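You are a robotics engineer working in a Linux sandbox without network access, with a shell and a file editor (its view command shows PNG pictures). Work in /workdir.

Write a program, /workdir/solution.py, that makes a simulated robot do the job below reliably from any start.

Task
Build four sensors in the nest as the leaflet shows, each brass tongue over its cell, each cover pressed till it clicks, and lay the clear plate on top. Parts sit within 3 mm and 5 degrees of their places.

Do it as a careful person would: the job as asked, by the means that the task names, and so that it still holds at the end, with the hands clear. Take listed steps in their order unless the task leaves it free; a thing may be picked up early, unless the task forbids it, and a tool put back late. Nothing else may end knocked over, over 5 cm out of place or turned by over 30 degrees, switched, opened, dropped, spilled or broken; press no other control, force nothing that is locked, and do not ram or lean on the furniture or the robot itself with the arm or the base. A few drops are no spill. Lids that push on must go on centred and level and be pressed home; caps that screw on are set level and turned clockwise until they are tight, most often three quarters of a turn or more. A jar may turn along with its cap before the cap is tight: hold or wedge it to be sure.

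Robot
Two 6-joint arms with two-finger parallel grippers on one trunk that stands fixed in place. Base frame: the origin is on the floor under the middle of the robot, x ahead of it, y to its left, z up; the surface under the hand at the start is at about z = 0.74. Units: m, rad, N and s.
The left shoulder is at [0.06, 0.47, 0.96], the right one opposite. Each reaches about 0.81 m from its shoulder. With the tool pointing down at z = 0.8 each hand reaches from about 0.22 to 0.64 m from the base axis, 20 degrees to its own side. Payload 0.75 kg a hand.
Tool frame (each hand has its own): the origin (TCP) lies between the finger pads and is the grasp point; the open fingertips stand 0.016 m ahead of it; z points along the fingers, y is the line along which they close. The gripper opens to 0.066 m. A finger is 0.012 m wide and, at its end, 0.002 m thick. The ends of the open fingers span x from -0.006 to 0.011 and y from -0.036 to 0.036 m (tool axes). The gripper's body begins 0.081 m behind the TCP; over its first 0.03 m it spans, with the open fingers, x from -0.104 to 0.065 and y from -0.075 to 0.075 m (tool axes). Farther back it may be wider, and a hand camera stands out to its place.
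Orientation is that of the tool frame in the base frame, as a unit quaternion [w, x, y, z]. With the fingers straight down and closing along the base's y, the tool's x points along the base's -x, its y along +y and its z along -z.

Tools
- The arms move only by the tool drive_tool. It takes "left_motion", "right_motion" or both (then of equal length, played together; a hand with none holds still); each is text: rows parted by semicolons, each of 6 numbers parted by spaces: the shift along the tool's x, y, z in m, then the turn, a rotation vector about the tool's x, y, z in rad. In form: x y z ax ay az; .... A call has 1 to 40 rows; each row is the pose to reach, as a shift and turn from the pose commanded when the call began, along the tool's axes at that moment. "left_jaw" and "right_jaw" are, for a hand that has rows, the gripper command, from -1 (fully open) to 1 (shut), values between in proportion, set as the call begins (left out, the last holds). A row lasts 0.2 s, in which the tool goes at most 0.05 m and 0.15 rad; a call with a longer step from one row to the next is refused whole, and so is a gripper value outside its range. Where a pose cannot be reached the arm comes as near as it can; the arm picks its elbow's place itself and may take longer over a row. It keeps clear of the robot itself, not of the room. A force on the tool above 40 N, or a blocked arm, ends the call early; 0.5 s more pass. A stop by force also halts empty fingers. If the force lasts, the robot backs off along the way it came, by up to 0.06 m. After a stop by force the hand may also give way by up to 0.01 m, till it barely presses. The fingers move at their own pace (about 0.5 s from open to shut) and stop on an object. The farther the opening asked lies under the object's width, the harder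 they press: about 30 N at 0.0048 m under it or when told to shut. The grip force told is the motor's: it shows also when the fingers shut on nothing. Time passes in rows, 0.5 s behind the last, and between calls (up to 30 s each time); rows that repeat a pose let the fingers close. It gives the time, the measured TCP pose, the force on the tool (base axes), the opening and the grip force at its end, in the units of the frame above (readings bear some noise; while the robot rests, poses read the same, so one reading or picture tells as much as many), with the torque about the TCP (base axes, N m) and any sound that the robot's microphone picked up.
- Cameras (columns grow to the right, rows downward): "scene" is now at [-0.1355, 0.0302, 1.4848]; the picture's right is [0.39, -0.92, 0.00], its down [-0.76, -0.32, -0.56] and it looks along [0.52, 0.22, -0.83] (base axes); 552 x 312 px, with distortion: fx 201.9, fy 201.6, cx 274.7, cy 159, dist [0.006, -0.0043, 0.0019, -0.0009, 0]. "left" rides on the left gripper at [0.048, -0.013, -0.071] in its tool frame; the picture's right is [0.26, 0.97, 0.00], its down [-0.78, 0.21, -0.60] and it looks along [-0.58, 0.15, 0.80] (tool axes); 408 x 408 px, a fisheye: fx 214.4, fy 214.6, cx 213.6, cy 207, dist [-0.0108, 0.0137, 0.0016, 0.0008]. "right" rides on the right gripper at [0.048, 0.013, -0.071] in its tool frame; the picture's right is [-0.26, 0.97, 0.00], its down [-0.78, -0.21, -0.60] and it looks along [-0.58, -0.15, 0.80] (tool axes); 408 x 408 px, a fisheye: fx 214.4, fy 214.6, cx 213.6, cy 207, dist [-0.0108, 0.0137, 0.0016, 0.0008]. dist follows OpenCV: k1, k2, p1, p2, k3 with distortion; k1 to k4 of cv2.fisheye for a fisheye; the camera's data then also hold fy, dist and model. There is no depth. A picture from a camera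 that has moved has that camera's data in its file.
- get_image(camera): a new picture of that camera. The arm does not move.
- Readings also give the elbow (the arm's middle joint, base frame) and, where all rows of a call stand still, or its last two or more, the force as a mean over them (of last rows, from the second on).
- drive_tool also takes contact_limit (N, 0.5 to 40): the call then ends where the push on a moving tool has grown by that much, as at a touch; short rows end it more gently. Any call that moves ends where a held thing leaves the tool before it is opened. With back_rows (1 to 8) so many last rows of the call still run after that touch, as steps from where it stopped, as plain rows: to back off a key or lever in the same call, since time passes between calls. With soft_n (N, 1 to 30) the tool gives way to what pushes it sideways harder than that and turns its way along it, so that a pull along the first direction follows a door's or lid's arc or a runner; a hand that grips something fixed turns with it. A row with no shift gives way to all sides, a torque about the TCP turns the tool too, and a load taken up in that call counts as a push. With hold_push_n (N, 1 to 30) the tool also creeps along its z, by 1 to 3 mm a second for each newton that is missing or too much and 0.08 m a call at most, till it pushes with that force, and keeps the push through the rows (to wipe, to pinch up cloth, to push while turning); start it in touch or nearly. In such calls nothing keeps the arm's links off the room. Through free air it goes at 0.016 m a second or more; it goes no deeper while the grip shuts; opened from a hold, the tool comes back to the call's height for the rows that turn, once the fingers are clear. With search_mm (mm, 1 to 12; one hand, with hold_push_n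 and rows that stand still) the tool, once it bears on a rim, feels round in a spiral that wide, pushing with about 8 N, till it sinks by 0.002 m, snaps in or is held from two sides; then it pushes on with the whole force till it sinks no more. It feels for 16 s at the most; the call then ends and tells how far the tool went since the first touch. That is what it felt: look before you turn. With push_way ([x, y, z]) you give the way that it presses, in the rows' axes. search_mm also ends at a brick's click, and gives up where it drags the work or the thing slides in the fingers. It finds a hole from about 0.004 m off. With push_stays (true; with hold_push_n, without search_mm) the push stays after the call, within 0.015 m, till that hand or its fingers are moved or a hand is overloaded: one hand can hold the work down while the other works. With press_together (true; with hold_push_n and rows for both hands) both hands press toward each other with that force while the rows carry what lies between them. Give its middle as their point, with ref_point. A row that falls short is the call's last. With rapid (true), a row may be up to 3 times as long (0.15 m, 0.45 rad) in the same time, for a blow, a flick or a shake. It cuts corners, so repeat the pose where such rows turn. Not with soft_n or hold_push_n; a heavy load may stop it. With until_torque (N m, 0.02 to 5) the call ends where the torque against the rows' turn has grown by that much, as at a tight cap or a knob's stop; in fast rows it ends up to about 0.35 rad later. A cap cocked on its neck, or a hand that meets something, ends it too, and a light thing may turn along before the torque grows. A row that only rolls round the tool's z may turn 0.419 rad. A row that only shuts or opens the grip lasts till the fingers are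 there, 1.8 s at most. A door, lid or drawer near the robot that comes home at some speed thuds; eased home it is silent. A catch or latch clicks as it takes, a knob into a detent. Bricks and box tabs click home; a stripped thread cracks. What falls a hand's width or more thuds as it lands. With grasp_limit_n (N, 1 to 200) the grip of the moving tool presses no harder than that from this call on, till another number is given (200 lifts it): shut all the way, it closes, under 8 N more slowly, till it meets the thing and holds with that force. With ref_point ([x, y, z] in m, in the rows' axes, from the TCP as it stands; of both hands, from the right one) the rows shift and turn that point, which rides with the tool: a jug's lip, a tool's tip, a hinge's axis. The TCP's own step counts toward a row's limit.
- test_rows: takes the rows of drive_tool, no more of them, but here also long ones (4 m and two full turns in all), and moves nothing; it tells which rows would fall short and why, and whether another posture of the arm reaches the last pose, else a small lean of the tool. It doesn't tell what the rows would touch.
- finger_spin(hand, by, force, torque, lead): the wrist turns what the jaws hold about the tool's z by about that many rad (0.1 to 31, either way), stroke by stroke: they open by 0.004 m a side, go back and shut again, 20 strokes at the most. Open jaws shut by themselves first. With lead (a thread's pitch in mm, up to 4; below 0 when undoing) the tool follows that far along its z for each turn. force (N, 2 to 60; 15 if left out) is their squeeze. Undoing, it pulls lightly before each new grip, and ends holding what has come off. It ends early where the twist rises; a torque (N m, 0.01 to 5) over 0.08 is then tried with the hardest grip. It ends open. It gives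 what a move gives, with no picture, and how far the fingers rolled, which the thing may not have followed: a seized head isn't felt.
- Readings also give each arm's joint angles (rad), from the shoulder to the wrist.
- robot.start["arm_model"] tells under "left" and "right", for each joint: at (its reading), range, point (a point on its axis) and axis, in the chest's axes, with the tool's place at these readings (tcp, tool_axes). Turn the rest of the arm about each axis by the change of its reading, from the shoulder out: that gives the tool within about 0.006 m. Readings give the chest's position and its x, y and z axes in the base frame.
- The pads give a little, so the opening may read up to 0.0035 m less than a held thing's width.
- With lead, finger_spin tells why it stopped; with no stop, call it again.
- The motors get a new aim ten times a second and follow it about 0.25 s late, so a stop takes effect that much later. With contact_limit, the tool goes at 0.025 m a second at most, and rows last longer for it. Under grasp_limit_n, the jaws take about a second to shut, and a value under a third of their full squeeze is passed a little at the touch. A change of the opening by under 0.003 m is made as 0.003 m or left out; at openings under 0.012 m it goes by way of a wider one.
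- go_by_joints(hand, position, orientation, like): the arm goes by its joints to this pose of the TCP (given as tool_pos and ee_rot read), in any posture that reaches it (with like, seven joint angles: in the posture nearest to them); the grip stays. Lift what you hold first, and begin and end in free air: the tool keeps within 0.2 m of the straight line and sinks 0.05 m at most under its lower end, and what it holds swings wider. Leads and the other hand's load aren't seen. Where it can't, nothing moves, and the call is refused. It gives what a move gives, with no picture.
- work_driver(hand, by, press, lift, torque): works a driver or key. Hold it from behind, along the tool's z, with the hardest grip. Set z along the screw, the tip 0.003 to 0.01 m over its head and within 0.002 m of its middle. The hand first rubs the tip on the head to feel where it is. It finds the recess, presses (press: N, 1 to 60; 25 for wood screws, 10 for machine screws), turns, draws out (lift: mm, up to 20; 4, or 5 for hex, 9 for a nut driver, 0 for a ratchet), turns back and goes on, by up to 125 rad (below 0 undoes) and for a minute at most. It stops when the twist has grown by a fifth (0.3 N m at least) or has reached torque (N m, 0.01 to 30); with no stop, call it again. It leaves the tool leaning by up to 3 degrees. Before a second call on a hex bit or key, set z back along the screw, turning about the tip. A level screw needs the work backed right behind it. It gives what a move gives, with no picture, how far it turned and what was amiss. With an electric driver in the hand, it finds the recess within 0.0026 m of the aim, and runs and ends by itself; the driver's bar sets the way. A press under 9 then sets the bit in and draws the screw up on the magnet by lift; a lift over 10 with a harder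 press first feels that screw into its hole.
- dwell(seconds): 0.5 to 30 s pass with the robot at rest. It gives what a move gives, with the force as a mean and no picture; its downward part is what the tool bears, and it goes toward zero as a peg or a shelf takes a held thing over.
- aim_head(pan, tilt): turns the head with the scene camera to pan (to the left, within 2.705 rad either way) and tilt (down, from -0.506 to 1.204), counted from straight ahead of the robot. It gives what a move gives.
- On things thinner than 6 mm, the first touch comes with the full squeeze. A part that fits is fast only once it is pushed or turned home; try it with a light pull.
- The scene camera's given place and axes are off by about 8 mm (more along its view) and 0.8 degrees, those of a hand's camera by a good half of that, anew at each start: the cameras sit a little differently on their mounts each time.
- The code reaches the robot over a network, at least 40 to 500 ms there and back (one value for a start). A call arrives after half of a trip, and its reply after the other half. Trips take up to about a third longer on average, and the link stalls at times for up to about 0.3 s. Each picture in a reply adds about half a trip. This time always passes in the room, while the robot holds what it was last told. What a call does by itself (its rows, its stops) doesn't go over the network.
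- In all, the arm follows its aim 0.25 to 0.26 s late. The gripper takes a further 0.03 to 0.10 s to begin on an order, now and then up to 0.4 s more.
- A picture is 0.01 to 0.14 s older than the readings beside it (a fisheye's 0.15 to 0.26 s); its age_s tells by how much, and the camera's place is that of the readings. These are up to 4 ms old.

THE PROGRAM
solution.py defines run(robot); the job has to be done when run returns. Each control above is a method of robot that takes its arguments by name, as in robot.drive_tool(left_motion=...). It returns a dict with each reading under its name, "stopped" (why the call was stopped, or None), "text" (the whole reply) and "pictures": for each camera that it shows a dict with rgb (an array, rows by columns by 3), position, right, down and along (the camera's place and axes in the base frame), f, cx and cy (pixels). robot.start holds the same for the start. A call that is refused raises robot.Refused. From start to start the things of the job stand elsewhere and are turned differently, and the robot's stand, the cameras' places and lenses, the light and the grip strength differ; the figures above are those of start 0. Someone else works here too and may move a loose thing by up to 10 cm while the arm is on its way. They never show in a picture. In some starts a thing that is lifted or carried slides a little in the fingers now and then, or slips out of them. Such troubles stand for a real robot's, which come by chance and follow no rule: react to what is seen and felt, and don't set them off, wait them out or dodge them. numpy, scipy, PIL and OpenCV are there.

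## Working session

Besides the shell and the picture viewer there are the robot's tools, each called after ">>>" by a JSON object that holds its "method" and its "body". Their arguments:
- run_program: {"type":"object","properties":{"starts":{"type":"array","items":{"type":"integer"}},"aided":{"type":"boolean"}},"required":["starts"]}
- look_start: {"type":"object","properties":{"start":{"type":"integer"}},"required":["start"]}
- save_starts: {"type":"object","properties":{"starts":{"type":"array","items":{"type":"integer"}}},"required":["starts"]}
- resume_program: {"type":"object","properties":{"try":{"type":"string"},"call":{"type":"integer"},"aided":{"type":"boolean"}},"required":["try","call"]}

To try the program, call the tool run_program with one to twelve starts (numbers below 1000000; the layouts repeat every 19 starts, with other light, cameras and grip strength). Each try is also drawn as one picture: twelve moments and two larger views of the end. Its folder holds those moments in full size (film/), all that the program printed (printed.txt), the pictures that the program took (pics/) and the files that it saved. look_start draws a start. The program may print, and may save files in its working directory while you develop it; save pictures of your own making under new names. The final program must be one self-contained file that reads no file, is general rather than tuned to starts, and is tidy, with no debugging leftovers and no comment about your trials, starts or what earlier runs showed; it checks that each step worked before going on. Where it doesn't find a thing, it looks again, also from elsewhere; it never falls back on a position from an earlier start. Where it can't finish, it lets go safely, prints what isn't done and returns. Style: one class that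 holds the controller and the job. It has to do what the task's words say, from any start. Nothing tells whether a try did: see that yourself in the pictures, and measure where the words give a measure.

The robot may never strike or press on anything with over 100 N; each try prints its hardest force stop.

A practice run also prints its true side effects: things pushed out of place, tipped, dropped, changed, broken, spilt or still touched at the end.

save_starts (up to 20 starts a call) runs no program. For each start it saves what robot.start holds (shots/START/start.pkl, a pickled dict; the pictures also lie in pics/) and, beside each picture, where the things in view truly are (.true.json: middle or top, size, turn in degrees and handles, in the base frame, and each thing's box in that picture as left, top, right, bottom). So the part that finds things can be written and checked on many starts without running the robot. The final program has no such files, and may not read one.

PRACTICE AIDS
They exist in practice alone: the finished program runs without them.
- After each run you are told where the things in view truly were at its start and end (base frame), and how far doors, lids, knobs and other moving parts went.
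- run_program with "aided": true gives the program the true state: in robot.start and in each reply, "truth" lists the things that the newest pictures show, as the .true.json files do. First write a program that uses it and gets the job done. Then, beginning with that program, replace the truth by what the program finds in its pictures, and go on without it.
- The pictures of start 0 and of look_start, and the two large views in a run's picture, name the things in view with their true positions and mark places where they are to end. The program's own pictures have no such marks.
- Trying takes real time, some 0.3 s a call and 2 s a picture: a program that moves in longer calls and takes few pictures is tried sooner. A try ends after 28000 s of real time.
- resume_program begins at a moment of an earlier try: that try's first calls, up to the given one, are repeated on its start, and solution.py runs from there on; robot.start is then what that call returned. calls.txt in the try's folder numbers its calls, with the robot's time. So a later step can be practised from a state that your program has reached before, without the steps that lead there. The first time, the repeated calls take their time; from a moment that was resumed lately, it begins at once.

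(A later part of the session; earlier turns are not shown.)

```bash
cd /workdir; cat src/f_ctl.py
```

```text
# ---------------------------------------------------------------- the controller and the job

STEPS = ([("shell", (0, 1, 2, 3))] + [(kind, pockets) for pockets in ((0,), (1, 2, 3)) for kind in ("cell", "module", "cover")]
         + [("plate", (0,))])
RELAY_COST = 4.0
PADS = TIP + np.array([[0, -0.02, 0], [0, 0.02, 0]])
PRESSES = (8, 14, 18, 21, 24, 27, 30, 33, 36)
MOST_SETBACKS, MOST_SURVEYS, MOST_MOVES, MOST_LANDINGS, MOST_PULLS, MOST_SHOVES = 40, 6, 12, 12, 6, 8
MOST_LAG, LEEWAY, HANDY = 6 * MM, 37 * MM, 2.0
NEST_SURE = 0.3
NUDGES = np.array([[0, 0, 7], [4, 0, 4], [-4, 0, 4], [0, 4, 4], [0, -4, 4]]) * MM
TURNABOUT = np.array([0.002, 0.001, 0.001, 0.004, 0.004, 0.004])


class Mishap(Exception):
    """A step went wrong in a way that can be made good."""


class CannotFinish(Exception):
    """The job can't be carried on."""


class SensorBuilder:
    """Drives both arms, keeps track of the things on the bench and does the job."""

    def __init__(self, robot):
        self.robot, self.reading = robot, robot.start
        self.arms = [self.new_arm("left", -1), self.new_arm("right", 1)]
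        self.nest, self.mat_height, self.far_edge = None, MAT_HEIGHT, 0.68
        self.loose, self.sensors = [], [{} for _ in POCKETS]
        self.missing, self.attempts, self.surveys, self.pulls, self.shoves = [], [], 0, 0, 0
        self.nest_lost = self.snapped = False
        self.mat = self.taken = self.nest_home = None
        self.posts = np.zeros(MAP.shape[:2], bool)

    def new_arm(self, name, side):
        arm = Record(name=name, side=side, shoulder=np.array([0.06, -0.47 * side, 0.96]), offset=np.zeros(6),
                     command=None, goal=None, way=np.zeros(6), adrift=False, held=None, parked=True)
        picture = self.reading["pictures"][name]
        axes = Rotation.from_matrix(np.c_[picture["right"], picture["down"], picture["along"]]).as_matrix()
        arm.mount = inverse(self.read_pose(arm)) @ pose(picture["position"], axes)
        return arm

    # ------------------------------------------------------------ moving

    def read_pose(self, arm):
        w, x, y, z = self.reading[arm.name + "_ee_rot"]
        return pose(self.reading[arm.name + "_tool_pos"], Rotation.from_quat([x, y, z, w]).as_matrix())

    def gap(self, arm):
        return self.reading[arm.name + "_finger_gap"]

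    def joints(self, arm):
        return joints_for(arm, self.read_pose(arm)) + arm.offset

    def tool(self, arm):
        return tool_pose(arm, self.joints(arm))

    def anchor(self, arm, T):
        """Goes to a pose given outright, so that the pose from which rows count is known."""
        x, y, z, w = Rotation.from_matrix(T[:3, :3]).as_quat()
        self.reading = self.robot.go_by_joints(
            hand=arm.name, position=T[:3, 3].tolist(), orientation=[float(w), float(x), float(y), float(z)],
            like=np.insert(joints_for(arm, T), 2, 0).tolist())
        arm.command, arm.goal, arm.adrift = T, self.joints(arm), False

    def regain(self, arm):
        """Backs off upward after a stop and anchors the arm anew."""
        self.lift(arm, 0.06, 0.01)
        try:
            self.anchor(arm, arm.command)
        except self.robot.Refused:
            self.lift(arm, 0.06, 0.01)
            self.anchor(arm, PARKED[arm.name])

    def send(self, arm, aims, gap=None):
        """Plays joint aims as rows."""
        rows, last = [], arm.command
        for aim in aims:
            start = joints_for(arm, last)
            step = change(last, tool_pose(arm, aim))
            count = int(max(norm(step[:3]) / 0.04, np.abs(aim - start).sum() / 0.2, norm(step[3:]) / 0.125)) + 1
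            rows += [tool_pose(arm, start + (aim - start) * (k + 1) / count) for k in range(count)]
            last = rows[-1]
        for first in range(0, len(rows), 40):
            batch = rows[first:first + 40]
            order = {arm.name + "_motion": "; ".join(" ".join(f"{v:.6f}" for v in change(arm.command, T)) for T in batch)}
            if gap is not None:
                order[arm.name + "_jaw"] = float(np.clip(1 - 2 * gap / WIDEST, -1, 1))
            self.reading = self.robot.drive_tool(**order)
            arm.command = batch[-1]
            self.snapped |= "snap" in (self.reading.get("heard") or "")
            if trouble := self.reading["stopped"] or next((key for key in self.reading if "out of reach" in key), None):
                arm.command, arm.goal, arm.adrift = self.read_pose(arm), self.joints(arm), True
                raise Mishap(trouble.split(";")[0])

    def follow(self, arm, path, gap=None):
        """Follows joint angles, leading each joint by as much as its load and friction hold it back."""
        aims = []
        for q in path:
            arm.way, arm.goal = np.clip(arm.way + (q - arm.goal) / TURNABOUT, -1, 1), q
            sag, friction = droop(arm, q)
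            aims.append(within_reach(q - arm.offset - sag + friction * arm.way))
        self.send(arm, aims + aims[-1:], gap)

    def glide(self, arm, T, step=8 * MM, gap=None):
        """Moves the tool in a straight line to a pose."""
        start = tool_pose(arm, arm.goal)
        way = change(start, T)
        count = int(max(norm(way[:3]) / step, norm(way[3:]) / 0.08)) + 1
        self.follow(arm, [joints_for(arm, changed(start, way * (k + 1) / count)) for k in range(count)], gap)

    def lift(self, arm, height, step=4 * MM, gap=None):
        self.glide(arm, drawn_in(arm, raised(tool_pose(arm, arm.goal), height)), step, gap)

    def set_gap(self, arm, gap):
        self.send(arm, [joints_for(arm, arm.command)] * 4, gap)

    @staticmethod
    def way_down(arm, drop, points, shifts, axes, step):
        """Poses that lower the tool while the wrist alone, which sticks least, shifts these points of it sideways."""
        rows = np.vstack([axes.T[:2] @ jacobian(arm, arm.goal, point)[:3, 3:] for point in points])
        wrist = np.linalg.solve(rows.T @ rows + np.eye(3) * 1e-4, rows.T @ shifts[:, :2].ravel())
        start = tool_pose(arm, arm.goal + np.r_[0, 0, 0, wrist])
        drop += (apply(start, points) - apply(tool_pose(arm, arm.goal), points)).mean(0) @ axes[:, 2]
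        return [pose(-axes[:, 2] * depth) @ start for depth in np.linspace(0, drop, int(abs(drop) / step) + 2)[1:]]

    def home_in(self, arm, T, points, gains=(1.0, 0.7, 0.5, 0.5, 0.5, 0.5)):
        """Comes down onto a pose in ever shorter steps, which average out the tremor; false if it is held up."""
        axes = approach_axes(T)
        for k, gain in enumerate(gains):
            miss = (apply(self.tool(arm), points) - apply(T, points)) @ axes
            above = miss[:, 2].mean()
            if k >= 2 and abs(above) < 1.2 * MM and norm(miss[:, :2]).max() < 1.0 * MM:
                break
            if (apply(self.tool(arm), points) - apply(tool_pose(arm, arm.goal), points)).mean(0) @ axes[:, 2] > MOST_LAG:
                return False
            drop = min(0.55 * above + 1 * MM, above) * (abs(above) > 1.2 * MM)
            self.follow(arm, [joints_for(arm, S) for S in self.way_down(arm, drop, points, -gain * miss, axes, 1.5 * MM)])
        return True

    def land(self, arm, T, points):
        """Comes down the last bit, slanting inward, since an arm that bears on something slides outward."""
        miss = apply(self.tool(arm), points) - apply(T, points)
        path = self.way_down(arm, min(miss[:, 2].mean() + 1 * MM, 10 * MM), points, -0.3 * miss, np.eye(3), 0.7 * MM)
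        inward = unit((arm.shoulder - T[:3, 3]) * (1, 1, 0))
        slants = [0.28 * max(4 * MM - S[2, 3] + path[-1][2, 3], 0) for S in path]
        self.follow(arm, [joints_for(arm, pose(inward * slant) @ S) for slant, S in zip(slants, path)])

    def aloft(self, arm, T):
        """The pose, raised over all that stands on the bench and kept off the leaflet behind it."""
        points = OPEN_GRIPPER.at if arm.held is None else np.vstack(
            [OPEN_GRIPPER.at, apply(arm.held.grip, SHAPES[arm.held.kind].at)])
        points = apply(T, points)
        rise = max(self.mat_height + NEST_HEIGHT + PIN_HEIGHT + 0.018 - points[:, 2].min(), 0)
        back = max((points[:, 0] - 0.4 * (points[:, 2] + rise - self.mat_height)).max() - self.far_edge, 0)
        return drawn_in(arm, pose((-back, 0, rise)) @ T)

    def travel(self, arm, T, gap=None):
        """Goes up, across and down to a pose, with the other arm out of the way."""
        for other in self.arms:
            if other is not arm and not other.parked:
                self.park(other)
        arm.parked = False
        here, there = tool_pose(arm, arm.goal), self.aloft(arm, T)
        start, end = joints_for(arm, self.aloft(arm, here)), joints_for(arm, there)
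        if norm(tool_pose(arm, start)[:3, 3] - here[:3, 3]) > 4 * MM:
            self.glide(arm, tool_pose(arm, start), step=0.02)
        count = int(np.abs(end - start).max() / 0.1) + 1
        across = [tool_pose(arm, start + (end - start) * (k + 1) / count) for k in range(count)]
        self.follow(arm, [joints_for(arm, self.aloft(arm, S)) for S in across], gap)
        if norm(self.tool(arm)[:3, 3] - there[:3, 3]) > 9 * MM:
            self.anchor(arm, arm.command)
        if norm(there[:3, 3] - T[:3, 3]) > 1 * MM:
            self.glide(arm, T, step=0.015)

    def park(self, arm):
        arm.parked = True
        self.travel(arm, PARKED[arm.name])
        arm.parked = True

    # ------------------------------------------------------------ looking

    def look(self, arm):
        view = make_view(self.robot.get_image(camera=arm.name)["pictures"][arm.name])
        view.arm, view.q, view.gap = arm, self.joints(arm) - arm.offset, self.gap(arm)
        return self.placed(view)

    @staticmethod
    def placed(view):
        """Gives a view its camera's pose and its gripper's mask, by the arm's present calibration."""
        arm = view.arm
        view.T = arm.mount
        view.between = view.lit & ~silhouette(view, BODY_IN_VIEW.solids, 3)
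        view.free = view.between & ~silhouette(view, finger_shape(view.gap).solids, 3)
        view.T, view.blurred = tool_pose(arm, view.q + arm.offset) @ arm.mount, {}
        return view

    def viewpoint(self, arm, point, distance, twist, lean=0.0):
        """A tool pose well above the bench from which the camera sees the point clear of the fingers."""
        outward = np.arctan2(*(point - arm.shoulder)[1::-1])
        for tilt in np.arange(lean, 1.0, 0.05):
            aimed = flat(*point, outward) @ about(1, -tilt) @ about(2, twist) @ about(1, 0.15) @ DOWN
            for away in np.arange(distance, 0.4, 0.01):
                T = aimed @ pose(-arm.mount[:3, 3] - away * CLEAR_SIGHT)
                if apply(T, OPEN_GRIPPER.at)[:, 2].min() > self.mat_height + 0.1:
                    break
            if reachable(arm, T, 0.012):
                return T
        return None

    def look_at(self, arm, point, stations):
        """Pictures of a point from those stations (distance, twist, lean) that the arm can reach."""
        for station in stations:
            if (T := self.viewpoint(arm, point, *station)) is not None:
                self.travel(arm, self.aloft(arm, T), WIDEST if arm.held is None else None)
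                yield self.look(arm)

    def nearest_arm(self, point):
        return min(self.arms, key=lambda arm: norm(point - arm.shoulder) + 0.03 * arm.parked)

    def survey(self, arm):
        """Pictures of this arm's half of the bench; each new survey is taken from other places."""
        views, aside = [], (0, 1, -1)[self.surveys % 3]
        for x, y, twist, lean in SURVEY:
            point = np.array([x - 0.02 * aside, -arm.side * (y + 0.05 * aside), self.mat_height])
            outward = np.arctan2(*(point - arm.shoulder)[1::-1])
            views += self.look_at(arm, point, [(0.225, arm.side * (twist + 0.4 * aside) - outward, lean)])
        return views

    # ------------------------------------------------------------ calibrating

    def calibrate_mount(self, arm, views):
        """Finds where the camera sits on the gripper from the fingers' outlines."""
        plain = [Record(**{**vars(view), "T": arm.mount, "free": view.lit, "blurred": {}}) for view in views]
        fingers, cov = finger_shape(views[0].gap), spread(6 * MM, 6 * MM, 0.006, 0.006)
        shifts = grid((12 * MM, 1.5 * MM), (12 * MM, 1.5 * MM), (9 * MM, 3 * MM))
        found = best_of(fit(plain, fingers, T, cov, (5, 4, 3, 2, 2), np.eye(4))
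                        for view in plain[:3] for T in search(view, fingers, [np.eye(4)], shifts, keep=2))
        arm.mount = arm.seen_mount = inverse(found.T) @ arm.mount
        arm.mount_cov = found.cov * len(views) + spread(0.1 * MM, 0.1 * MM, 0.001, 0.001)
        return found.score

    def spot_nest(self, view, cov):
        """Finds the nest anywhere in a view, starting from pairs of its red arrows."""
        height = self.mat_height + NEST_HEIGHT
        arrows, guesses = red_marks(view, height), []
        known = [apply(pocket, ARROW_MIDDLE) for pocket in POCKETS]
        for k, a in enumerate(arrows):
            for b in arrows[:k]:
                for c, d in ((0, 1), (1, 0), (0, 2), (2, 0), (0, 3), (1, 2)):
                    if abs(norm(b - a) / norm(known[d] - known[c]) - 1) < 0.16:
                        yaw = np.arctan2(*(b - a)[1::-1]) - np.arctan2(*(known[d] - known[c])[1::-1])
                        guesses.append(flat(*(a + b) / 2, yaw) @ pose(-(known[c] + known[d]) / 2))
        guesses.sort(key=lambda T: -sum(min(norm(apply(T, known) - a)) < 0.02 for a in arrows))
        return best_of(fit([view], SHAPES["nest"], T, cov, (14, 10, 8, 6, 4, 3, 2, 2)) for T in guesses[:6])

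    def calibrate_joints(self, sightings):
        """Finds the joints' offsets, the cameras' mounts and the nest's pose that best explain the sightings."""
        first = levelled(self.nest.T)

        def unpack(x):
            for k, arm in enumerate(self.arms):
                arm.offset = x[12 * k:12 * k + 6]
                arm.mount = inverse(changed(np.eye(4), x[12 * k + 6:12 * k + 12])) @ arm.seen_mount
            self.nest.T = first @ flat(*x[24:])

        def misfit(x):
            unpack(x)
            terms = [[(self.nest.T[2, 3] - NEST_HEIGHT - MAT_HEIGHT) / 0.01]]
            for k, arm in enumerate(self.arms):
                terms += [arm.offset / 0.04, whiten(arm.mount_cov) @ x[12 * k + 6:12 * k + 12]]
            for view, seen, weight in sightings:
                camera = tool_pose(view.arm, view.q + view.arm.offset) @ view.arm.mount
                terms.append(weight @ change(camera @ seen, self.nest.T))
            return np.concatenate(terms)

        result = least_squares(misfit, np.zeros(28), loss="soft_l1", f_scale=2.0, x_scale=0.01)
        unpack(result.x)
        self.mat_height = self.nest.T[2, 3] - NEST_HEIGHT
        return np.sqrt(np.mean(result.fun[25:] ** 2))

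    def sight_nest(self, views):
        """The views that show the nest well, each with the nest's pose in its camera's axes and a weight."""
        sightings = []
        for view in views:
            found = self.spot_nest(self.placed(view), spread(0.03, 0.02, 0.08, 0.15))
            if found.score > 0.33 and found.amount > 150:
                weight = whiten(4 * found.cov + spread(0.6 * MM, 0.6 * MM, 0.003, 0.003))
                self.nest = self.nest or Record(T=found.T)
                sightings.append((view, inverse(view.T) @ nearest_half_turn(found.T, self.nest.T), weight))
        return sightings

    def get_bearings(self):
        """Surveys the bench, finds the nest and calibrates both arms on it; gives the pictures taken."""
        for arm in self.arms:
            self.anchor(arm, PARKED[arm.name])
        while self.surveys < 3:
            views, self.nest, fingers_seen = [], None, True
            for arm in self.arms:
                own = self.survey(arm)
                fingers_seen &= self.calibrate_mount(arm, own) > 0.35
                views += own
            self.surveys += 1
            sightings = self.sight_nest(views)
            if sightings and fingers_seen:
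                near = [view for arm in self.arms[::-1] for view in self.look_at(arm, self.nest.T[:3, 3], CALIBRATION_VIEWS)]
                sightings += self.sight_nest(near)
                fewest = min(sum(view.arm is arm for view, _, _ in sightings) for arm in self.arms)
                if fewest >= 3 and self.calibrate_joints(sightings) < 1.8:
                    return [self.placed(view) for view in views + near]
        raise CannotFinish("the nest was not found")
```

```bash
cd /workdir; cat src/d_find.py; cat dev/hooks.py; cat dev/rp.py
```

```text
# ---------------------------------------------------------------- finding things by colour

MAT_HEIGHT = 0.75
CLEAR_SIGHT = np.array([-np.sin(0.22), 0, np.cos(0.22)])
SURVEY = ((0.46, 0.44, -1.57, 0), (0.46, 0.24, -1.57, 0), (0.46, 0.04, -1.57, 0),
          (0.58, 0.14, 0, 0), (0.58, 0.36, 0, 0), (0.36, 0.34, 0, 0), (0.35, 0.08, 0.4, 0))
CALIBRATION_VIEWS = ((0.2, -2.2, 0.1), (0.17, -1.0, 0.55), (0.17, 0.1, 0.0), (0.17, 1.1, 0.55), (0.2, 2.3, 0.1))
ALL_ROUND = ((0.2, -1.8, 0.0), (0.2, 0.0, 0.0), (0.2, 1.8, 0.0), (0.17, 0.0, 0.45))
CLOSE_VIEWS = ((0.12, 1.6, 0.35), (0.12, -1.6, 0.35), (0.12, 0.0, 0.6))


def whiten(cov):
    return np.linalg.inv(np.linalg.cholesky(cov))


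def red_marks(view, z):
    """The middles of the red patches on the plane at height z that are as large as the nest's arrows."""
    r, g, b = np.moveaxis(cv2.GaussianBlur(view.rgb.astype(np.float32), (0, 0), 0.8), -1, 0)
    red = (r - 2 * g + b > 0.1 * (r + g + b) + 6) & (r > 1.25 * g) & (r > b) & view.free
    marks = []
    for outline in cv2.findContours(red.astype(np.uint8), cv2.RETR_EXTERNAL, cv2.CHAIN_APPROX_NONE)[0]:
        points = on_plane(view, outline[:, 0], z)
        moments = cv2.moments((points[:, :2] / MM).astype(np.float32))
        if 50 < moments["m00"] < 450 and norm(points - view.T[:3, 3]).max() < 0.42:
            marks.append((moments["m00"], np.array([moments["m10"], moments["m01"], 0]) / moments["m00"] * MM + z * UP))
    return [middle for _, middle in sorted(marks, key=lambda m: -m[0])[:6]]


MAT, WOOD, GREEN, BRASS, GREY, BLACK, GLARE = range(7)
HUES = np.array([[-0.55, 0.0], [0.25, -0.38], [-0.55, -0.62], [0.2, -0.95], [0.0, 0.02]], np.float32)


def colour_classes(rgb):
    """Each pixel's colour class, after balancing the picture's cast and brightness on the mat."""
    smooth = cv2.GaussianBlur(rgb.astype(np.float32), (0, 0), 0.8) + 6
    hue, light = np.log(smooth[..., ::2] / smooth[..., 1:2]), smooth[..., 1]
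    teal = (hue[..., 0] < -0.25) & (hue[..., 1] - hue[..., 0] > 0.25) & (light > 50)
    level = 150
    if teal.sum() > 1000:
        hue, level = hue + np.clip(HUES[MAT] - np.median(hue[teal], 0), -0.15, 0.15) * (0.6, 1), np.median(light[teal])
    classes = norm(hue[..., None, :] - HUES).argmin(-1).astype(np.uint8)
    classes[(light < 0.6 * level) & ((classes == GREY) | (light < 0.22 * level))] = BLACK
    classes[smooth.min(-1) > 215] = GLARE
    return classes


def patch(x0, x1, y0, y1, z, *colours):
    """Points on a top face, with the colour classes that it may show."""
    points = grid((0.5, 0.25), (0.5, 0.25)) * (x1 - x0, y1 - y0) + ((x0 + x1) / 2, (y0 + y1) / 2)
    return ring(points, z) * MM, colours


# For each kind of part: the score of a sure fit and the least that counts as a find; how many there
# are; the height at which it usually rests over the mat; the step and the reach of a search; the turn
# after which it looks the same and the step of the turns tried; the blob that betrays it (height,
# inner and outer radius, worth of each colour class); its paint.
KINDS = dict(
    plate=Record(sure=0.33, least=0.3, count=1, rest=8 * MM, grain=3 * MM, reach=9 * MM, period=180, turn=3,
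                 blob=(30, 12, 30, {BLACK: 1}),
                 paint=[patch(-8, 8, -8, 8, 34, BLACK), patch(24, 100, -30, 30, 12, MAT, GREY, WOOD, GLARE),
                        patch(-100, -24, -30, 30, 12, MAT, GREY, WOOD, GLARE)]),
    shell=Record(sure=0.33, least=0.32, count=4, rest=0, grain=4 * MM, reach=24 * MM, period=360, turn=10,
                 blob=(8, 15, 50, {BLACK: 1, GREY: 0.6, BRASS: 1}),
                 paint=[patch(-21, -14, -3.5, 3.5, FLOOR, BRASS, WOOD, GLARE), patch(7, 22, -8, 8, FLOOR, BLACK, GREY),
                        patch(-7, -2, -11, 11, FLOOR, BLACK, GREY)]),
    cover=Record(sure=0.55, least=0.5, count=4, rest=0, grain=4 * MM, reach=24 * MM, period=180, turn=10,
                 blob=(11, 15, 46, {GREY: 1, GLARE: 0.9, BLACK: 0.7}),
                 paint=[patch(x - 6, x + 6, -11, 11, 12, GREY, GLARE, BLACK) for x in (-19, 19)]),
    module=Record(sure=0.3, least=0.25, count=4, rest=0, grain=2.2 * MM, reach=11 * MM, period=360, turn=15,
                  blob=(5, 12, 28, {GREEN: 1.6, BRASS: 1, GLARE: 0.5, GREY: 0.2}),
                  paint=[patch(-10, 10, y - 0.5, y + 0.5, 5.1, GREEN, GLARE) for y in (-9.3, 9.3)]
                  + [patch(-25, -14, -1, 1, 6, BRASS, WOOD, GLARE)]),
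    cell=Record(sure=0.5, least=0.48, count=4, rest=8 * MM, grain=2 * MM, reach=10 * MM, period=1, turn=1,
                blob=(12, 10, 21, {GREY: 1, GLARE: 1, BLACK: 1, WOOD: 0.9}),
                paint=[patch(-7, 7, -7, 7, 5, GREY, GLARE, BLACK, WOOD)]))

MAP_STEP = 2 * MM
MAP = np.stack(np.meshgrid(np.arange(0.2, 0.76, MAP_STEP), np.arange(-0.64, 0.64, MAP_STEP), indexing="ij"), -1)
LEVEL = [np.eye(4)]
TILTS, SLIGHT_TILTS = ([about(2, way) @ about(0, angle * DEG) @ about(2, -way)
                        for angle in angles for way in np.arange(8) * np.pi / 4] for angles in ((22, 45), (3, 9)))


def sharpness(view, points):
    """How finely a view shows a level surface at these points, in pixels per square mm."""
    way = view.T[:3, 3] - points
    upright = way[..., 2] / norm(way)
    return (view.focal[0] * MM / norm(way)) ** 2 * upright * (upright > 0.45) * is_free(view, project(view, points))


def colour_map(views, z):
    """The share of each colour class on the level plane at height z; all zero where no view shows it."""
    points = np.dstack([MAP, np.full(MAP.shape[:2], z)])
    shares = np.zeros(MAP.shape[:2] + (GLARE + 1,), np.float32)
    for view in views:
        fine = sharpness(view, points)
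        classes = sample(view.colours, project(view, points), cv2.INTER_NEAREST)
        shares += np.eye(GLARE + 1, dtype=np.float32)[classes] * (fine ** 2 * (fine > 0.2))[..., None]
    return shares / np.maximum(shares.sum(-1, keepdims=True), 1e-9)


def map_cell(points):
    cells = np.round((points[..., :2] - MAP[0, 0]) / MAP_STEP).astype(int)
    return tuple(np.clip(cells[..., k], 0, MAP.shape[k] - 1) for k in (0, 1))


def map_outline(solids):
    """The map's cells over which these solids stand."""
    mask = np.zeros(MAP.shape[:2], np.uint8)
    for solid in solids:
        cells = np.round((solid.corners[:, :2] - MAP[0, 0]) / MAP_STEP)[:, ::-1].astype(np.int32)
        cv2.fillConvexPoly(mask, cv2.convexHull(cells), 1)
    return mask > 0


def map_distance(mask):
    """Each cell's distance from the masked ones."""
    return cv2.distanceTransform((~mask).astype(np.uint8), cv2.DIST_L2, 5) * MAP_STEP


def mat_outline(shares):
    """The map's cells inside the mat's edge."""
    teal = cv2.morphologyEx((shares[..., MAT] > 0.6).astype(np.uint8), cv2.MORPH_OPEN, np.ones((7, 7), np.uint8))
    box = cv2.boxPoints(cv2.minAreaRect(cv2.findNonZero(teal)))
    return cv2.fillConvexPoly(np.zeros_like(teal), np.round(box).astype(np.int32), 1) > 0


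def blobs(views, kind, ground, allowed):
    """The places where the colours hint at a part of this kind, the likeliest first."""
    height, inner, outer, worth = KINDS[kind].blob
    value = colour_map(views, ground + height * MM) @ np.array([worth.get(c, 0) for c in range(GLARE + 1)], np.float32)
    distance = norm(grid((outer + 4, 2), (outer + 4, 2))).reshape(2 * round(outer / 2 + 2) + 1, -1)
    core, halo = distance <= inner, np.abs(distance - outer) <= 4
    response = cv2.filter2D(value * allowed, -1, core / core.sum()) - 0.8 * cv2.filter2D(value * allowed, -1, halo / halo.sum())
    places = []
    while response.max() > 0.15 and len(places) < 14:
        place = MAP[np.unravel_index(response.argmax(), response.shape)]
        places.append(np.r_[place, ground + height * MM])
        response[norm(MAP - place) < outer * MM] = 0
    return places


def paint_match(views, kind, T):
    """The share of a part's patches that show their colours."""
    shares = []
    for points, colours in KINDS[kind].paint:
        pixels = [(view, project(view, apply(T, points))) for view in views]
        seen = np.concatenate([sample(view.colours, p, cv2.INTER_NEAREST)[is_free(view, p)] for view, p in pixels])
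        shares.append(np.isin(seen, colours).mean() if len(seen) else 0.7)
    return np.mean(shares)


def judged(result, views, kind, trust=0.3):
    """Weighs a fit's score, but for a share taken on trust, by the part's colours; lowers it if seen edge on."""
    facing = np.array([unit(view.T[:3, 3] - result.T[:3, 3]) @ result.T[:3, 2] for view in views])
    paint = paint_match([view for view, f in zip(views, facing) if f >= facing.max() - 0.3], kind, result.T)
    result.score *= (trust + (1 - trust) * paint) * np.clip(facing.max() / (0.55 if kind == "cell" else 0.3), 0, 1) ** 2
    return result


def identify(views, kind, place, ground, tilts):
    """The best fit of a part of this kind round a place, in the views that show it best."""
    traits, shape = KINDS[kind], SHAPES[kind]
    around = place + ring(circle(traits.blob[2] * 0.7 * MM, sides=8), 0)
    worth = [sharpness(view, around).mean() * (sharpness(view, around) > 0).mean() ** 2 for view in views]
    views = [views[k] for k in np.argsort(worth)[::-1][:3] if worth[k] > 0.3 * max(worth)]
    upright = tilts is LEVEL
    middle = pose(-UP * (place[2] - ground - traits.rest))
    poses = [pose(place) @ tilt @ about(2, yaw * DEG) @ middle for tilt in tilts
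             for yaw in np.arange(0, traits.period, traits.turn * (1 if upright else 1.5))]
    cov = spread(10 * MM, 6 * MM, 0.02 if upright else 0.3, 0.2)
    fits = []
    for view in views[:2 if upright else 1]:
        sight = place - view.T[:3, 3]
        steps = grid((traits.reach, traits.grain), (traits.reach, traits.grain), (10 * MM * (norm(sight) < 0.17), 10 * MM))
        shifts = steps * (1, 1, 0) + steps[:, 2:] * sight / sight[2]
        blur = round(0.55 * traits.grain * view.focal[0] / norm(sight) * 2) / 2
        for T in search(view, shape, poses, shifts, blur, 2 if upright else 6):
            T = fit([view], shape, T, cov, (2 * blur + 2, 2 * blur + 1, blur + 2, 3)).T
            along = grid((16 * MM, 2 * MM)) * unit(T[:3, 3] - view.T[:3, 3])
            T = pose(along[sum(sweep(other, shape, T, along, 2.0) for other in views).argmax()]) @ T
            fits.append(judged(fit(views, shape, T, cov, (6, 4, 3, 2, 2), slack=2 * MM), views, kind))
    for view in views:
        view.blurred.clear()
    return best_of(fits)

    def log(s, *a):
        line = '%4d ' % (len(s.robot.tape) - 1) + ' '.join(x if isinstance(x, str) else np.array2string(np.array(x), precision=1, floatmode='fixed') for x in a)
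        open('log.txt', 'a').write(line + '\n')
    def relocate(s, views, part, radius):
        T0 = part.T; _note(s, 'before', what=part.kind, view=views[-1].call, T=T0); r = super().relocate(views, part, radius)
        s.log('relocate', part.kind, '%.2f' % r.score, change(T0, part.T) * 1e3); _note(s, 'fit', what=part.kind, view=views[-1].call, T=part.T, how='relocate', score=r.score); return r
    def track_nest(s, view, radius):
        T0 = s.nest.T; r = super().track_nest(view, radius)
        s.log('nest %.2f %d' % (r.score, r.amount), change(T0, s.nest.T) * 1e3); _note(s, 'fit', what='nest', view=view.call, T=s.nest.T, how='nest', sensors=[dict(x) for x in s.sensors], score=r.score); return r
    def track_shell(s, view, pocket, doubt):
        r = super().track_shell(view, pocket, doubt)
        s.log('shell', str(pocket), '%.2f %d' % (r.score, r.amount), change(POCKETS[pocket], s.sensors[pocket]['shell'])[[0, 1, 5]] * 1e3); _note(s, 'fit', what='shell', view=view.call, T=r.T, how='shell', score=r.score); return r
    def track_held(s, view):
        p = view.arm.held; T0 = p.grip; r = super().track_held(view)
        s.log('held', p.kind, '%.2f %d' % (r.score, r.amount), change(T0, p.grip) * 1e3, 'gap %.1f' % (view.gap * 1e3), 'tip', apply(inverse(p.grip), TIP) * 1e3); _note(s, 'fit', what=p.kind, view=view.call, T=r.T, how='held', grip=p.grip, score=r.score); return r
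    def home_in(s, arm, T, points, *a, **kw):
        n = len(s.robot.tape); r = super().home_in(arm, T, points, *a, **kw)
        s.log('home' if r else 'HELDUP', 'n=%d' % (len(s.robot.tape) - n), ((apply(s.tool(arm), points) - apply(T, points)) * 1e3)[:2].ravel()); return r
    def install(s, kind, pockets):
        s.robot.states[len(s.robot.tape) - 1] = _pk.dumps({k: v for k, v in vars(s).items() if k not in ('robot', 'reading')})
        try: return super().install(kind, pockets)
        except Mishap as e: s.log('MISHAP', str(e), 'gaps', [s.gap(a) * 1e3 for a in s.arms]); raise
    def may_let_go(s, kind, miss, perch, attempt):
        r = super().may_let_go(kind, miss, perch, attempt); s.log('DOWN?', kind, str(r), 'xy', np.abs(miss[:, :2]).max(0) * 1e3, 'z', miss[:, 2] * 1e3, s.true(kind), 'perch %.1f' % (perch * 1e3)); return r
    def true(s, kind, T=None):
        arm = [a for a in s.arms if not a.parked][0]
        p = (s.tool(arm) @ arm.held.grip if T is None else T)[:3, 3]
        L = [r['truth'] for _, _, r in s.robot.tape[-6:] if r.get('truth')]
        L = [t for t in (L[-1] if L else []) if kind in t['name']]
        if not L: return ''
        t = min(L, key=lambda t: norm(np.array(t['centre'])[:2] - p[:2]))
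        if norm(np.array(t['centre'])[:2] - p[:2]) > .04: return ''
        return 'TRUE z %.1f..%.1f tilt %d' % (*(np.array(t['foot_top_z']) * 1e3 - 765 - SEATS[kind].T[2, 3] * 1e3), t['tilt'])
    def measure_laid(s, views, part, pocket):
        r = super().measure_laid(views, part, pocket)
        s.log('LAID', part.kind, str(pocket), 'views %d score %.2f excess %.2f' % (len(views), r.score, r.excess), change(s.seat(part.kind, pocket), r.T) * 1e3, s.true(part.kind, r.T)); _note(s, 'fit', what=part.kind, view=views[-1].call, T=r.T, how='laid', score=r.score); return r
    def press_cover(s, *a):
        r = super().press_cover(*a); s.log('PRESS', str(r)); return r
    def note_loose(s, kind, T):
        s.log('FOUND', kind, T[:3, 3] * 1e3, 'yaw %d slope %d' % (yaw_of(T) / DEG, slope_of(T) / DEG)); return super().note_loose(kind, T)
    def seek(s, kind, point):
        s.log('SEEK', kind, point * 1e3); return super().seek(kind, point)
    def seek_everywhere(s):
        s.log('RESURVEY'); return super().seek_everywhere()
    def plan(s, kind, pockets):
        p = super().plan(kind, pockets)
        if p: s.log('PLAN', kind, str(p.pocket), p.arm.name, 'relay' if p.relay is not None else '', 'rough' * p.grip.rough, 'narrow' * (p.opening < .007), 'lean %d' % (np.arctan2(-p.grip.T[2, 0], -p.grip.T[2, 2]) / DEG), 'cost %.1f' % p.cost, p.part.T[:3, 3] * 1e3, 'slope %d' % (slope_of(p.part.T) / DEG))
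        return p
    def seek_nest(s):
        T0 = s.nest.T; super().seek_nest(); s.log('NESTAT', s.nest.T[:3, 3] * 1e3, yaw_of(s.nest.T) / DEG, 'moved', (s.nest.T[:3, 3] - T0[:3, 3]) * 1e3)
    def anchor(s, arm, T):
        s.log('ANCHOR', arm.name); return super().anchor(arm, T)
"""offline helpers: load tapes, rebuild views, draw overlays"""
import sys,pickle,glob,time; sys.path.insert(0,'/workdir/dev')
from core import *
from PIL import Image
np.set_printoptions(precision=4,suppress=True,linewidth=190)
def load(run):
    d=pickle.load(open(glob.glob('/workdir/runs/%s/tape.pkl'%run)[0],'rb')); return d['tape'],d['notes']
def fat(r):
    if not r.get('pictures'): return r
    return {**r,'pictures':{c:{**p,'rgb':cv2.imdecode(p['png'],1)} for c,p in r['pictures'].items()}}
class Replay:
    Refused=type('Refused',(Exception,),{})
    def __init__(s,tape): s.tape=tape; s.k=0; s.start=fat(tape[0][2])
    def __getattr__(s,name):
        def call(**kw):
            s.k+=1; n,_,r=s.tape[s.k]; assert n==name,(s.k,n,name); return fat(r)
        return call
def builder(run):
    tape,notes=load(run); b=SensorBuilder(Replay(tape if (tape[0][2].get('pictures') or {}).get('left') else load('013_start5')[0])); b.notes=notes; b.tape=tape
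    c=[n for n in notes if n['kind']=='calib']
    if c:
        for a in b.arms: vars(a).update(c[-1]['arms'][a.name])
        b.nest=Record(kind='nest',T=c[-1]['nest']); b.mat_height=b.nest.T[2,3]-NEST_HEIGHT
    return b
def view_at(b,call):
    n=[n for n in b.notes if n['kind']=='look' and n['call']==call][0]
    v=make_view(fat(b.tape[call][2])['pictures'][n['arm']]); v.arm=[a for a in b.arms if a.name==n['arm']][0]; v.q=n['q']; v.gap=n['gap']; v.call=call
    return b.placed(v)
def all_views(b): return [view_at(b,n['call']) for n in b.notes if n['kind']=='look']
COL=[(255,0,255),(255,255,0),(0,255,0),(0,160,255)]
def overlay(v,items=(),s=1.0,crop=None,others=(),gain=1.0,text='',mask=False):
    im=np.clip(255*(v.rgb/255.)**(1/gain),0,255).astype(np.uint8)
    if mask: im[cv2.morphologyEx(v.free.astype(np.uint8),cv2.MORPH_GRADIENT,np.ones((2,2)))>0]=(255,0,0)
    im=cv2.resize(im,None,fx=s,fy=s,interpolation=cv2.INTER_CUBIC)
    for k,(m,T) in enumerate(items):
        i,w=edges_in_view(v,m,T,others)
        if len(i):
          for u in (project(v,apply(T,m.at[i]))+.5)*s-.5: cv2.circle(im,(int(u[0]*16),int(u[1]*16)),12,COL[k%4],-1,cv2.LINE_AA,4)
    if crop is not None:
        c,r=crop; c=project(v,np.array(c)[None])[0] if len(c)==3 else c; im=cv2.getRectSubPix(im,(int(round(2*r*s)),)*2,(float(int(c[0]*s)),float(int(c[1]*s))))
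    im=np.ascontiguousarray(im[::-1,::-1]); cv2.putText(im,text,(3,13),0,.45,(255,255,0),1,cv2.LINE_AA); return im
def show(ims,cols=4,name='m'):
    ims=list(ims); ims+=[np.zeros_like(ims[0])]*(-len(ims)%cols)
    Image.fromarray(np.vstack([np.hstack(ims[i:i+cols]) for i in range(0,len(ims),cols)])).save('/workdir/tmp/%s.png'%name)
NAMES={'sensor shell':'shell','button cell':'cell','radio module':'module','snap cover':'cover','weight plate':'plate','sensor nest':'nest'}
def truth_at(b,call):
    while not b.tape[call][2].get('truth'): call-=1
    T=b.tape[call][2]['truth']; T=T['things'] if isinstance(T,dict) else T; out=[]
    for t in T:
        k=NAMES[t['name']]; P=flat(*t['centre'],t['yaw']*DEG)@pose({'shell':(0,-.0205,-.012),'module':(.0075,0,-.004),'cell':(0,0,-.0025),'cover':(0,0,-.006),'plate':(0,0,-.017),'nest':(0,0,-.014)}[k])
        out.append(Record(kind=k,T=P,tilt=t['tilt']))
    return out
def calibrated(run):
    tape,notes=load(run); b=SensorBuilder(Replay(tape)); b.tape=tape; b.notes=notes; V=b.get_bearings(); return b,V
def state(run,call=None):
    st=pickle.load(open('/workdir/runs/%s/tape.pkl'%run,'rb'))['states']; b=builder(run)
    vars(b).update(pickle.loads(st[max(c for c in st if call is None or c<=call)])); return b
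```

```bash
cd /workdir; ls runs | tail -30; cat dev/twhy.py; cat dev/tplan.py; sed -n 1,170p src/b_shape.py
```

```text
023_start28
023_start31
023_start32
023_start35
024_start38
024_start39
024_start40
024_start43
024_start47
024_start49
024_start52
024_start55
025_start41
025_start42
025_start44
025_start45
025_start46
025_start48
025_start50
025_start51
026_start58
026_start60
026_start61
026_start63
026_start65
026_start66
026_start67
026_start69
026_start70
026_start73
"""python3 dev/twhy.py RUN:CALL : why grips are refused"""
import sys,collections; sys.path.insert(0,'/workdir/dev')
from rp import *
for a in sys.argv[1:]:
    run,c=a.split(':'); b=state(run,int(c)); kind=b.steps_left()[0][0]
    for part in b.loose:
        if part.kind!=kind: continue
        ob=b.obstacles(); C=collections.Counter(); over=[]
        for o in b.options(kind,part.T,True):
            gap=o.grip.width+OPEN_NARROW; T=o.T
            points, body = apply(T, finger_shape(round(gap, 3)).at), apply(T, GRIPPER_BODY.at)
            floor = [b.mat_height - MAT_THICKNESS * ~b.mat[map_cell(p)] for p in (points, body)]
            x=(body[:, 0] - 0.4 * (body[:, 2] - b.mat_height)).max()-b.far_edge; over.append(x)
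            why=('ffloor',)*bool((points[:, 2] - floor[0]).min() < -3 * MM)+('bfloor',)*bool((body[:, 2] - floor[1]).min() < 10 * MM)+('leaflet',)*bool(x>0)+('obst',)*(not keeps_clear(T,gap,ob))
            C[why]+=1
        print(a,kind,part.T[:3,3],'yaw %d'%(yaw_of(part.T)/DEG),'far edge %.3f'%b.far_edge,dict(C),'min over %.3f'%min(over,default=9))
"""python3 dev/tplan.py RUN:CALL ... : replan from a saved state"""
import sys; sys.path.insert(0,'/workdir/dev')
from rp import *
def desc(b,p):
    if not p: return 'NONE'
    s='%s p%d %s %s%s%s turn %d lean %d cost %.1f at %s'%(p.part.kind,p.pocket,p.arm.name,'relay ' if p.relay is not None else '','rough '*p.grip.rough,'narrow '*(p.opening<.007),yaw_of(p.grip.T@inverse(DOWN))/DEG,np.arcsin(p.grip.T[2,0])/DEG,p.cost,np.round(p.part.T[:3,3]*1e3))
    return s+(' -> %s %d'%(np.round(p.relay[:2,3]*1e3),yaw_of(p.relay)/DEG) if p.relay is not None else '')+' minx %.3f'%apply(p.T,GRIPPER_BODY.at)[:,0].min()
if __name__=='__main__':
  for a in sys.argv[1:]:
    run,c=a.split(':'); b=state(run,int(c)); t0=time.time(); p=b.plan(*b.steps_left()[0]); print(a,desc(b,p),'%.1fs'%(time.time()-t0),'hard %.1f'%hardship(b.arms,[b.nest.T],.002)[0])

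# ---------------------------------------------------------------- shapes (given in mm)
# A shape is a set of convex solids and of points along their edges. Each point knows the way its
# edge runs, the two faces that meet there, how well it shows as an outline (rim) and as an inner
# edge (crease), and, if that is known, how the colour changes across it going outward (tint).

RED, GOLD, SHINY, DARK = (-0.7, 0.7, 0.3), (-0.7, -0.2, 0.9), (-0.8, -0.3, 0.4), (0.4, 0.4, 0.4)
FIELDS = ("at", "way", "face", "other", "out", "rim", "crease", "length", "tint")


def oblong(x0, x1, y0, y1, radius=0.0):
    corners = np.array([[x1, y1], [x0, y1], [x0, y0], [x1, y0]], float)
    if not radius:
        return corners
    centres = corners - radius * np.sign(corners - corners.mean(0))
    angles = (np.arange(4)[:, None] + np.linspace(0, 1, 5)) * np.pi / 2
    return (centres[:, None] + radius * np.stack([np.cos(angles), np.sin(angles)], -1)).reshape(-1, 2)


def circle(radius, x=0.0, sides=24):
    angles = np.arange(sides) * 2 * np.pi / sides
    return radius * (1 + 3.3 / sides ** 2) * np.c_[np.cos(angles), np.sin(angles)] + (x, 0)


def ring(outline, z):
    return np.c_[outline, np.full(len(outline), z)]


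def edge_points(start, end, face, other, rim, crease, tint, spacing):
    length = norm(end - start)
    count = np.maximum(1, np.round(length / (spacing * MM))).astype(int)
    i = np.repeat(np.arange(len(start)), count)
    share = (np.arange(len(i)) - np.repeat(np.cumsum(count) - count, count) + 0.5) / count[i]
    return Record(at=start[i] + (end - start)[i] * share[:, None], way=unit(end - start)[i], face=face[i],
                  other=other[i], out=unit(face + other)[i], rim=np.full(len(i), float(rim)),
                  crease=(crease * np.ones(len(start)))[i], length=(length / count)[i],
                  tint=np.tile(np.array(tint, float), (len(i), 1)), solids=[])


def loft(rings, T=np.eye(4), rim=1.0, crease=0.5, tint=(0, 0, 0), spacing=2.0):
    """The convex solid between two rings of corners."""
    V = np.array([apply(T, r * MM) for r in rings])
    W = np.roll(V, -1, 1)
    sides = unit(np.cross(W[1] - V[0], V[1] - W[0]))
    bottom, top = (np.tile(sign * unit(np.cross(V[k], W[k]).sum(0)), (len(sides), 1)) for k, sign in ((0, -1), (1, 1)))
    face, other = np.vstack([bottom, sides, sides]), np.vstack([sides, top, np.roll(sides, 1, 0)])
    shape = edge_points(np.vstack([V[0], V[1], V[0]]), np.vstack([W[0], W[1], V[1]]), face, other,
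                        rim, ((face * other).sum(1) < 0.8) * crease * rim, tint, spacing)
    normals, corners = np.vstack([sides, bottom[:1], top[:1]]), V.reshape(-1, 3)
    shape.solids = [Record(planes=np.c_[normals, -(corners @ normals.T).max(0)], corners=corners)]
    return shape


def prism(outline, z0, z1, T=np.eye(4), **look):
    return loft([ring(outline, z0), ring(outline, z1)], T, **look)


def mark(outline, z, T=np.eye(4), rim=2.0, tint=(0, 0, 0)):
    """A flat, coloured patch on a top face."""
    corners, up = apply(T, ring(outline, z + 0.1) * MM), np.tile(T[:3, 2], (len(outline), 1))
    shape = edge_points(corners, np.roll(corners, -1, 0), up, up, rim, rim, tint, 2.0)
    shape.out = np.cross(shape.way, T[:3, 2])
    return shape


def joined(shapes):
    return Record(solids=sum((s.solids for s in shapes), []),
                  **{name: np.concatenate([getattr(s, name) for s in shapes]) for name in FIELDS})


def moved_solids(solids, T):
    back = inverse(T)
    return [Record(planes=s.planes @ back, corners=apply(T, s.corners)) for s in solids]


def moved(shape, T):
    copy = Record(**vars(shape))
    copy.at, copy.solids = apply(T, shape.at), moved_solids(shape.solids, T)
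    for name in ("way", "face", "other", "out"):
        setattr(copy, name, getattr(shape, name) @ T[:3, :3].T)
    return copy


def brackets(half_x, half_y, thick, leg, z0, z1, T, rim):
    """Four L-shaped walls round the corners of a pocket."""
    walls = []
    for a, b in oblong(-1, 1, -1, 1):
        for along_x, along_y in ((leg, 0), (0, leg)):
            xs = sorted((a * (half_x - along_x), a * (half_x + thick)))
            ys = sorted((b * (half_y - along_y), b * (half_y + thick)))
            walls.append(prism(oblong(*xs, *ys), z0, z1, T, rim=rim))
    return walls


NEST_HEIGHT, NEST_HALF = 14 * MM, np.array([119.7, 84.3]) * MM
PIN_X, PIN_HEIGHT = 103 * MM, 42 * MM
POCKETS = [flat(x * 47.5 * MM, y * 33.4 * MM, 0, (1 - y) * np.pi / 2) for x, y in ((-1, 1), (1, 1), (-1, -1), (1, -1))]
ARROW = np.array([[3.9, 24.5], [3.9, 36.2], [9.3, 36.2], [0, 48.4], [-9.3, 36.2], [-3.9, 36.2], [-3.9, 24.5]])
ARROW_MIDDLE = np.array([0, 35.9 * MM, 0])
LEDGE, FLOOR, CELL_X, MODULE_X = 7.0, 9.7, -17.7, 15.15


def nest_shape():
    slab = prism(oblong(*np.outer(NEST_HALF, (-1, 1)).ravel() / MM), -14, 0, crease=1.0, spacing=3.0)
    slab.rim, slab.crease = (weight * (slab.at[:, 2] > -0.1 * MM) for weight in (slab.rim, slab.crease))
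    pieces = [slab] + [prism(circle(3.9, side * PIN_X / MM, 12), 0, 40.5, rim=0.5) for side in (-1, 1)]
    for pocket in POCKETS:
        pieces += [mark(ARROW, 0, pocket, tint=RED)] + brackets(37.7, 18.55, 2.4, 14, 0, 5, pocket, 0.5)
    return joined(pieces)


def shell_shape():
    pieces = [prism(oblong(-36.35, 36.35, -17.05, 17.05, 7.8), 0, LEDGE, crease=0.3),
              prism(oblong(-33.6, 33.6, -14.8, 14.8, 5.3), LEDGE, FLOOR, rim=0.3),
              mark(circle(7.15, CELL_X), FLOOR, tint=SHINY), prism(oblong(-8.9, 8.9, 17, 21.4), 1, 6.7, rim=0.3)]
    pieces += [prism(oblong(13.1, 15.1, -3.1, 3.1), FLOOR, FLOOR + 3, flat(CELL_X * MM, 0, 0, angle * DEG), rim=0.5)
               for angle in (45, 135, 225, 315)]
    pieces += brackets(12.15, 11.05, 1.7, 5.7, FLOOR, FLOOR + 3, pose((MODULE_X * MM, 0, 0)), 0.5)
    stem = pose((0, 18.6 * MM, 6 * MM)) @ about(0, 0.347 - np.pi / 2)
    pieces += [prism(circle(radius, sides=12), z0, z1, stem, rim=rim, crease=0)
               for radius, z0, z1, rim in ((6.75, 2, 22.7, 0.7), (6.35, 22.7, 30, 0.3), (3.5, 30, 40.7, 0.7))]
    return joined(pieces)


def cell_shape():
    disc = prism(circle(12.15), 0, 5, crease=1.0)
    disc.rim *= np.where(disc.at[:, 2] > 0.1 * MM, 1.0, 0.3)
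    return joined([disc])


def module_shape():
    return joined([prism(oblong(-13.25, 13.25, -11.7, 11.7), 3.5, 5.1, crease=0), prism(oblong(-11, 11, -10, 10), 0, 3.5, rim=0.1),
                   prism(oblong(-0.8, 9.1, -7, 7), 5.1, 7.65), prism(oblong(-28.1, -8, -3.05, 3.05), 5.4, 6, crease=0, tint=GOLD)])


def cover_shape():
    return joined([prism(oblong(-36.55, 36.55, -17.2, 17.2, 7.7), 0, 12, crease=0.7), mark(circle(1.9, sides=8), 12, tint=DARK)])


def plate_shape():
    sheet = prism(oblong(-114, 114, -39.9, 39.9), 0, 12, crease=1.0, spacing=4.0)
    holes = [mark(circle(5.1, side * PIN_X / MM, 12), 12, rim=1.0) for side in (-1, 1)]
    return joined([sheet, prism(circle(14.7), 12, 34.7, rim=2.0, crease=0.15)] + holes)


TIP = np.array([3.1 * MM, 0, 16 * MM])


@lru_cache(64)
def finger_shape(gap):
    """Both fingers, in tool axes."""
    pieces = []
    for side in (1, -1):
        half = gap / MM / 2
        rings = [np.array([[x1, side * (half + outer), z], [x0, side * (half + outer), z],
                           [x0, side * (half + inner), z], [x1, side * (half + inner), z]])[::side]
                 for x0, x1, inner, outer, z in ((-23.3, 19.8, 5.7, 28.1, -44), (-1.7, 7.9, 0.15, 1.9, 15.75))]
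        finger = loft(rings, crease=0, tint=DARK, spacing=1.5)
        finger.rim *= finger.at[:, 2] > -40 * MM
        root = prism(oblong(-27, 27, *sorted((side * (half + 3.5), side * (half + 31.5)))), -81, -45, rim=0, spacing=5)
        pieces += [finger, root]
    return joined(pieces)


SHAPES = dict(nest=nest_shape(), shell=shell_shape(), cell=cell_shape(), module=module_shape(),
              cover=cover_shape(), plate=plate_shape())
GRIPPER_BODY = joined([prism(oblong(*across), *along, spacing=5) for across, along in (
    ((-38, 42, -68, 68), (-115, -78)), ((38, 64, -26, 26), (-88, -63)), ((-106, -38, -44, 44), (-137, -96)))])
BODY_IN_VIEW = prism(oblong(-200, -60, -150, 150), -50, -42, spacing=100)
```

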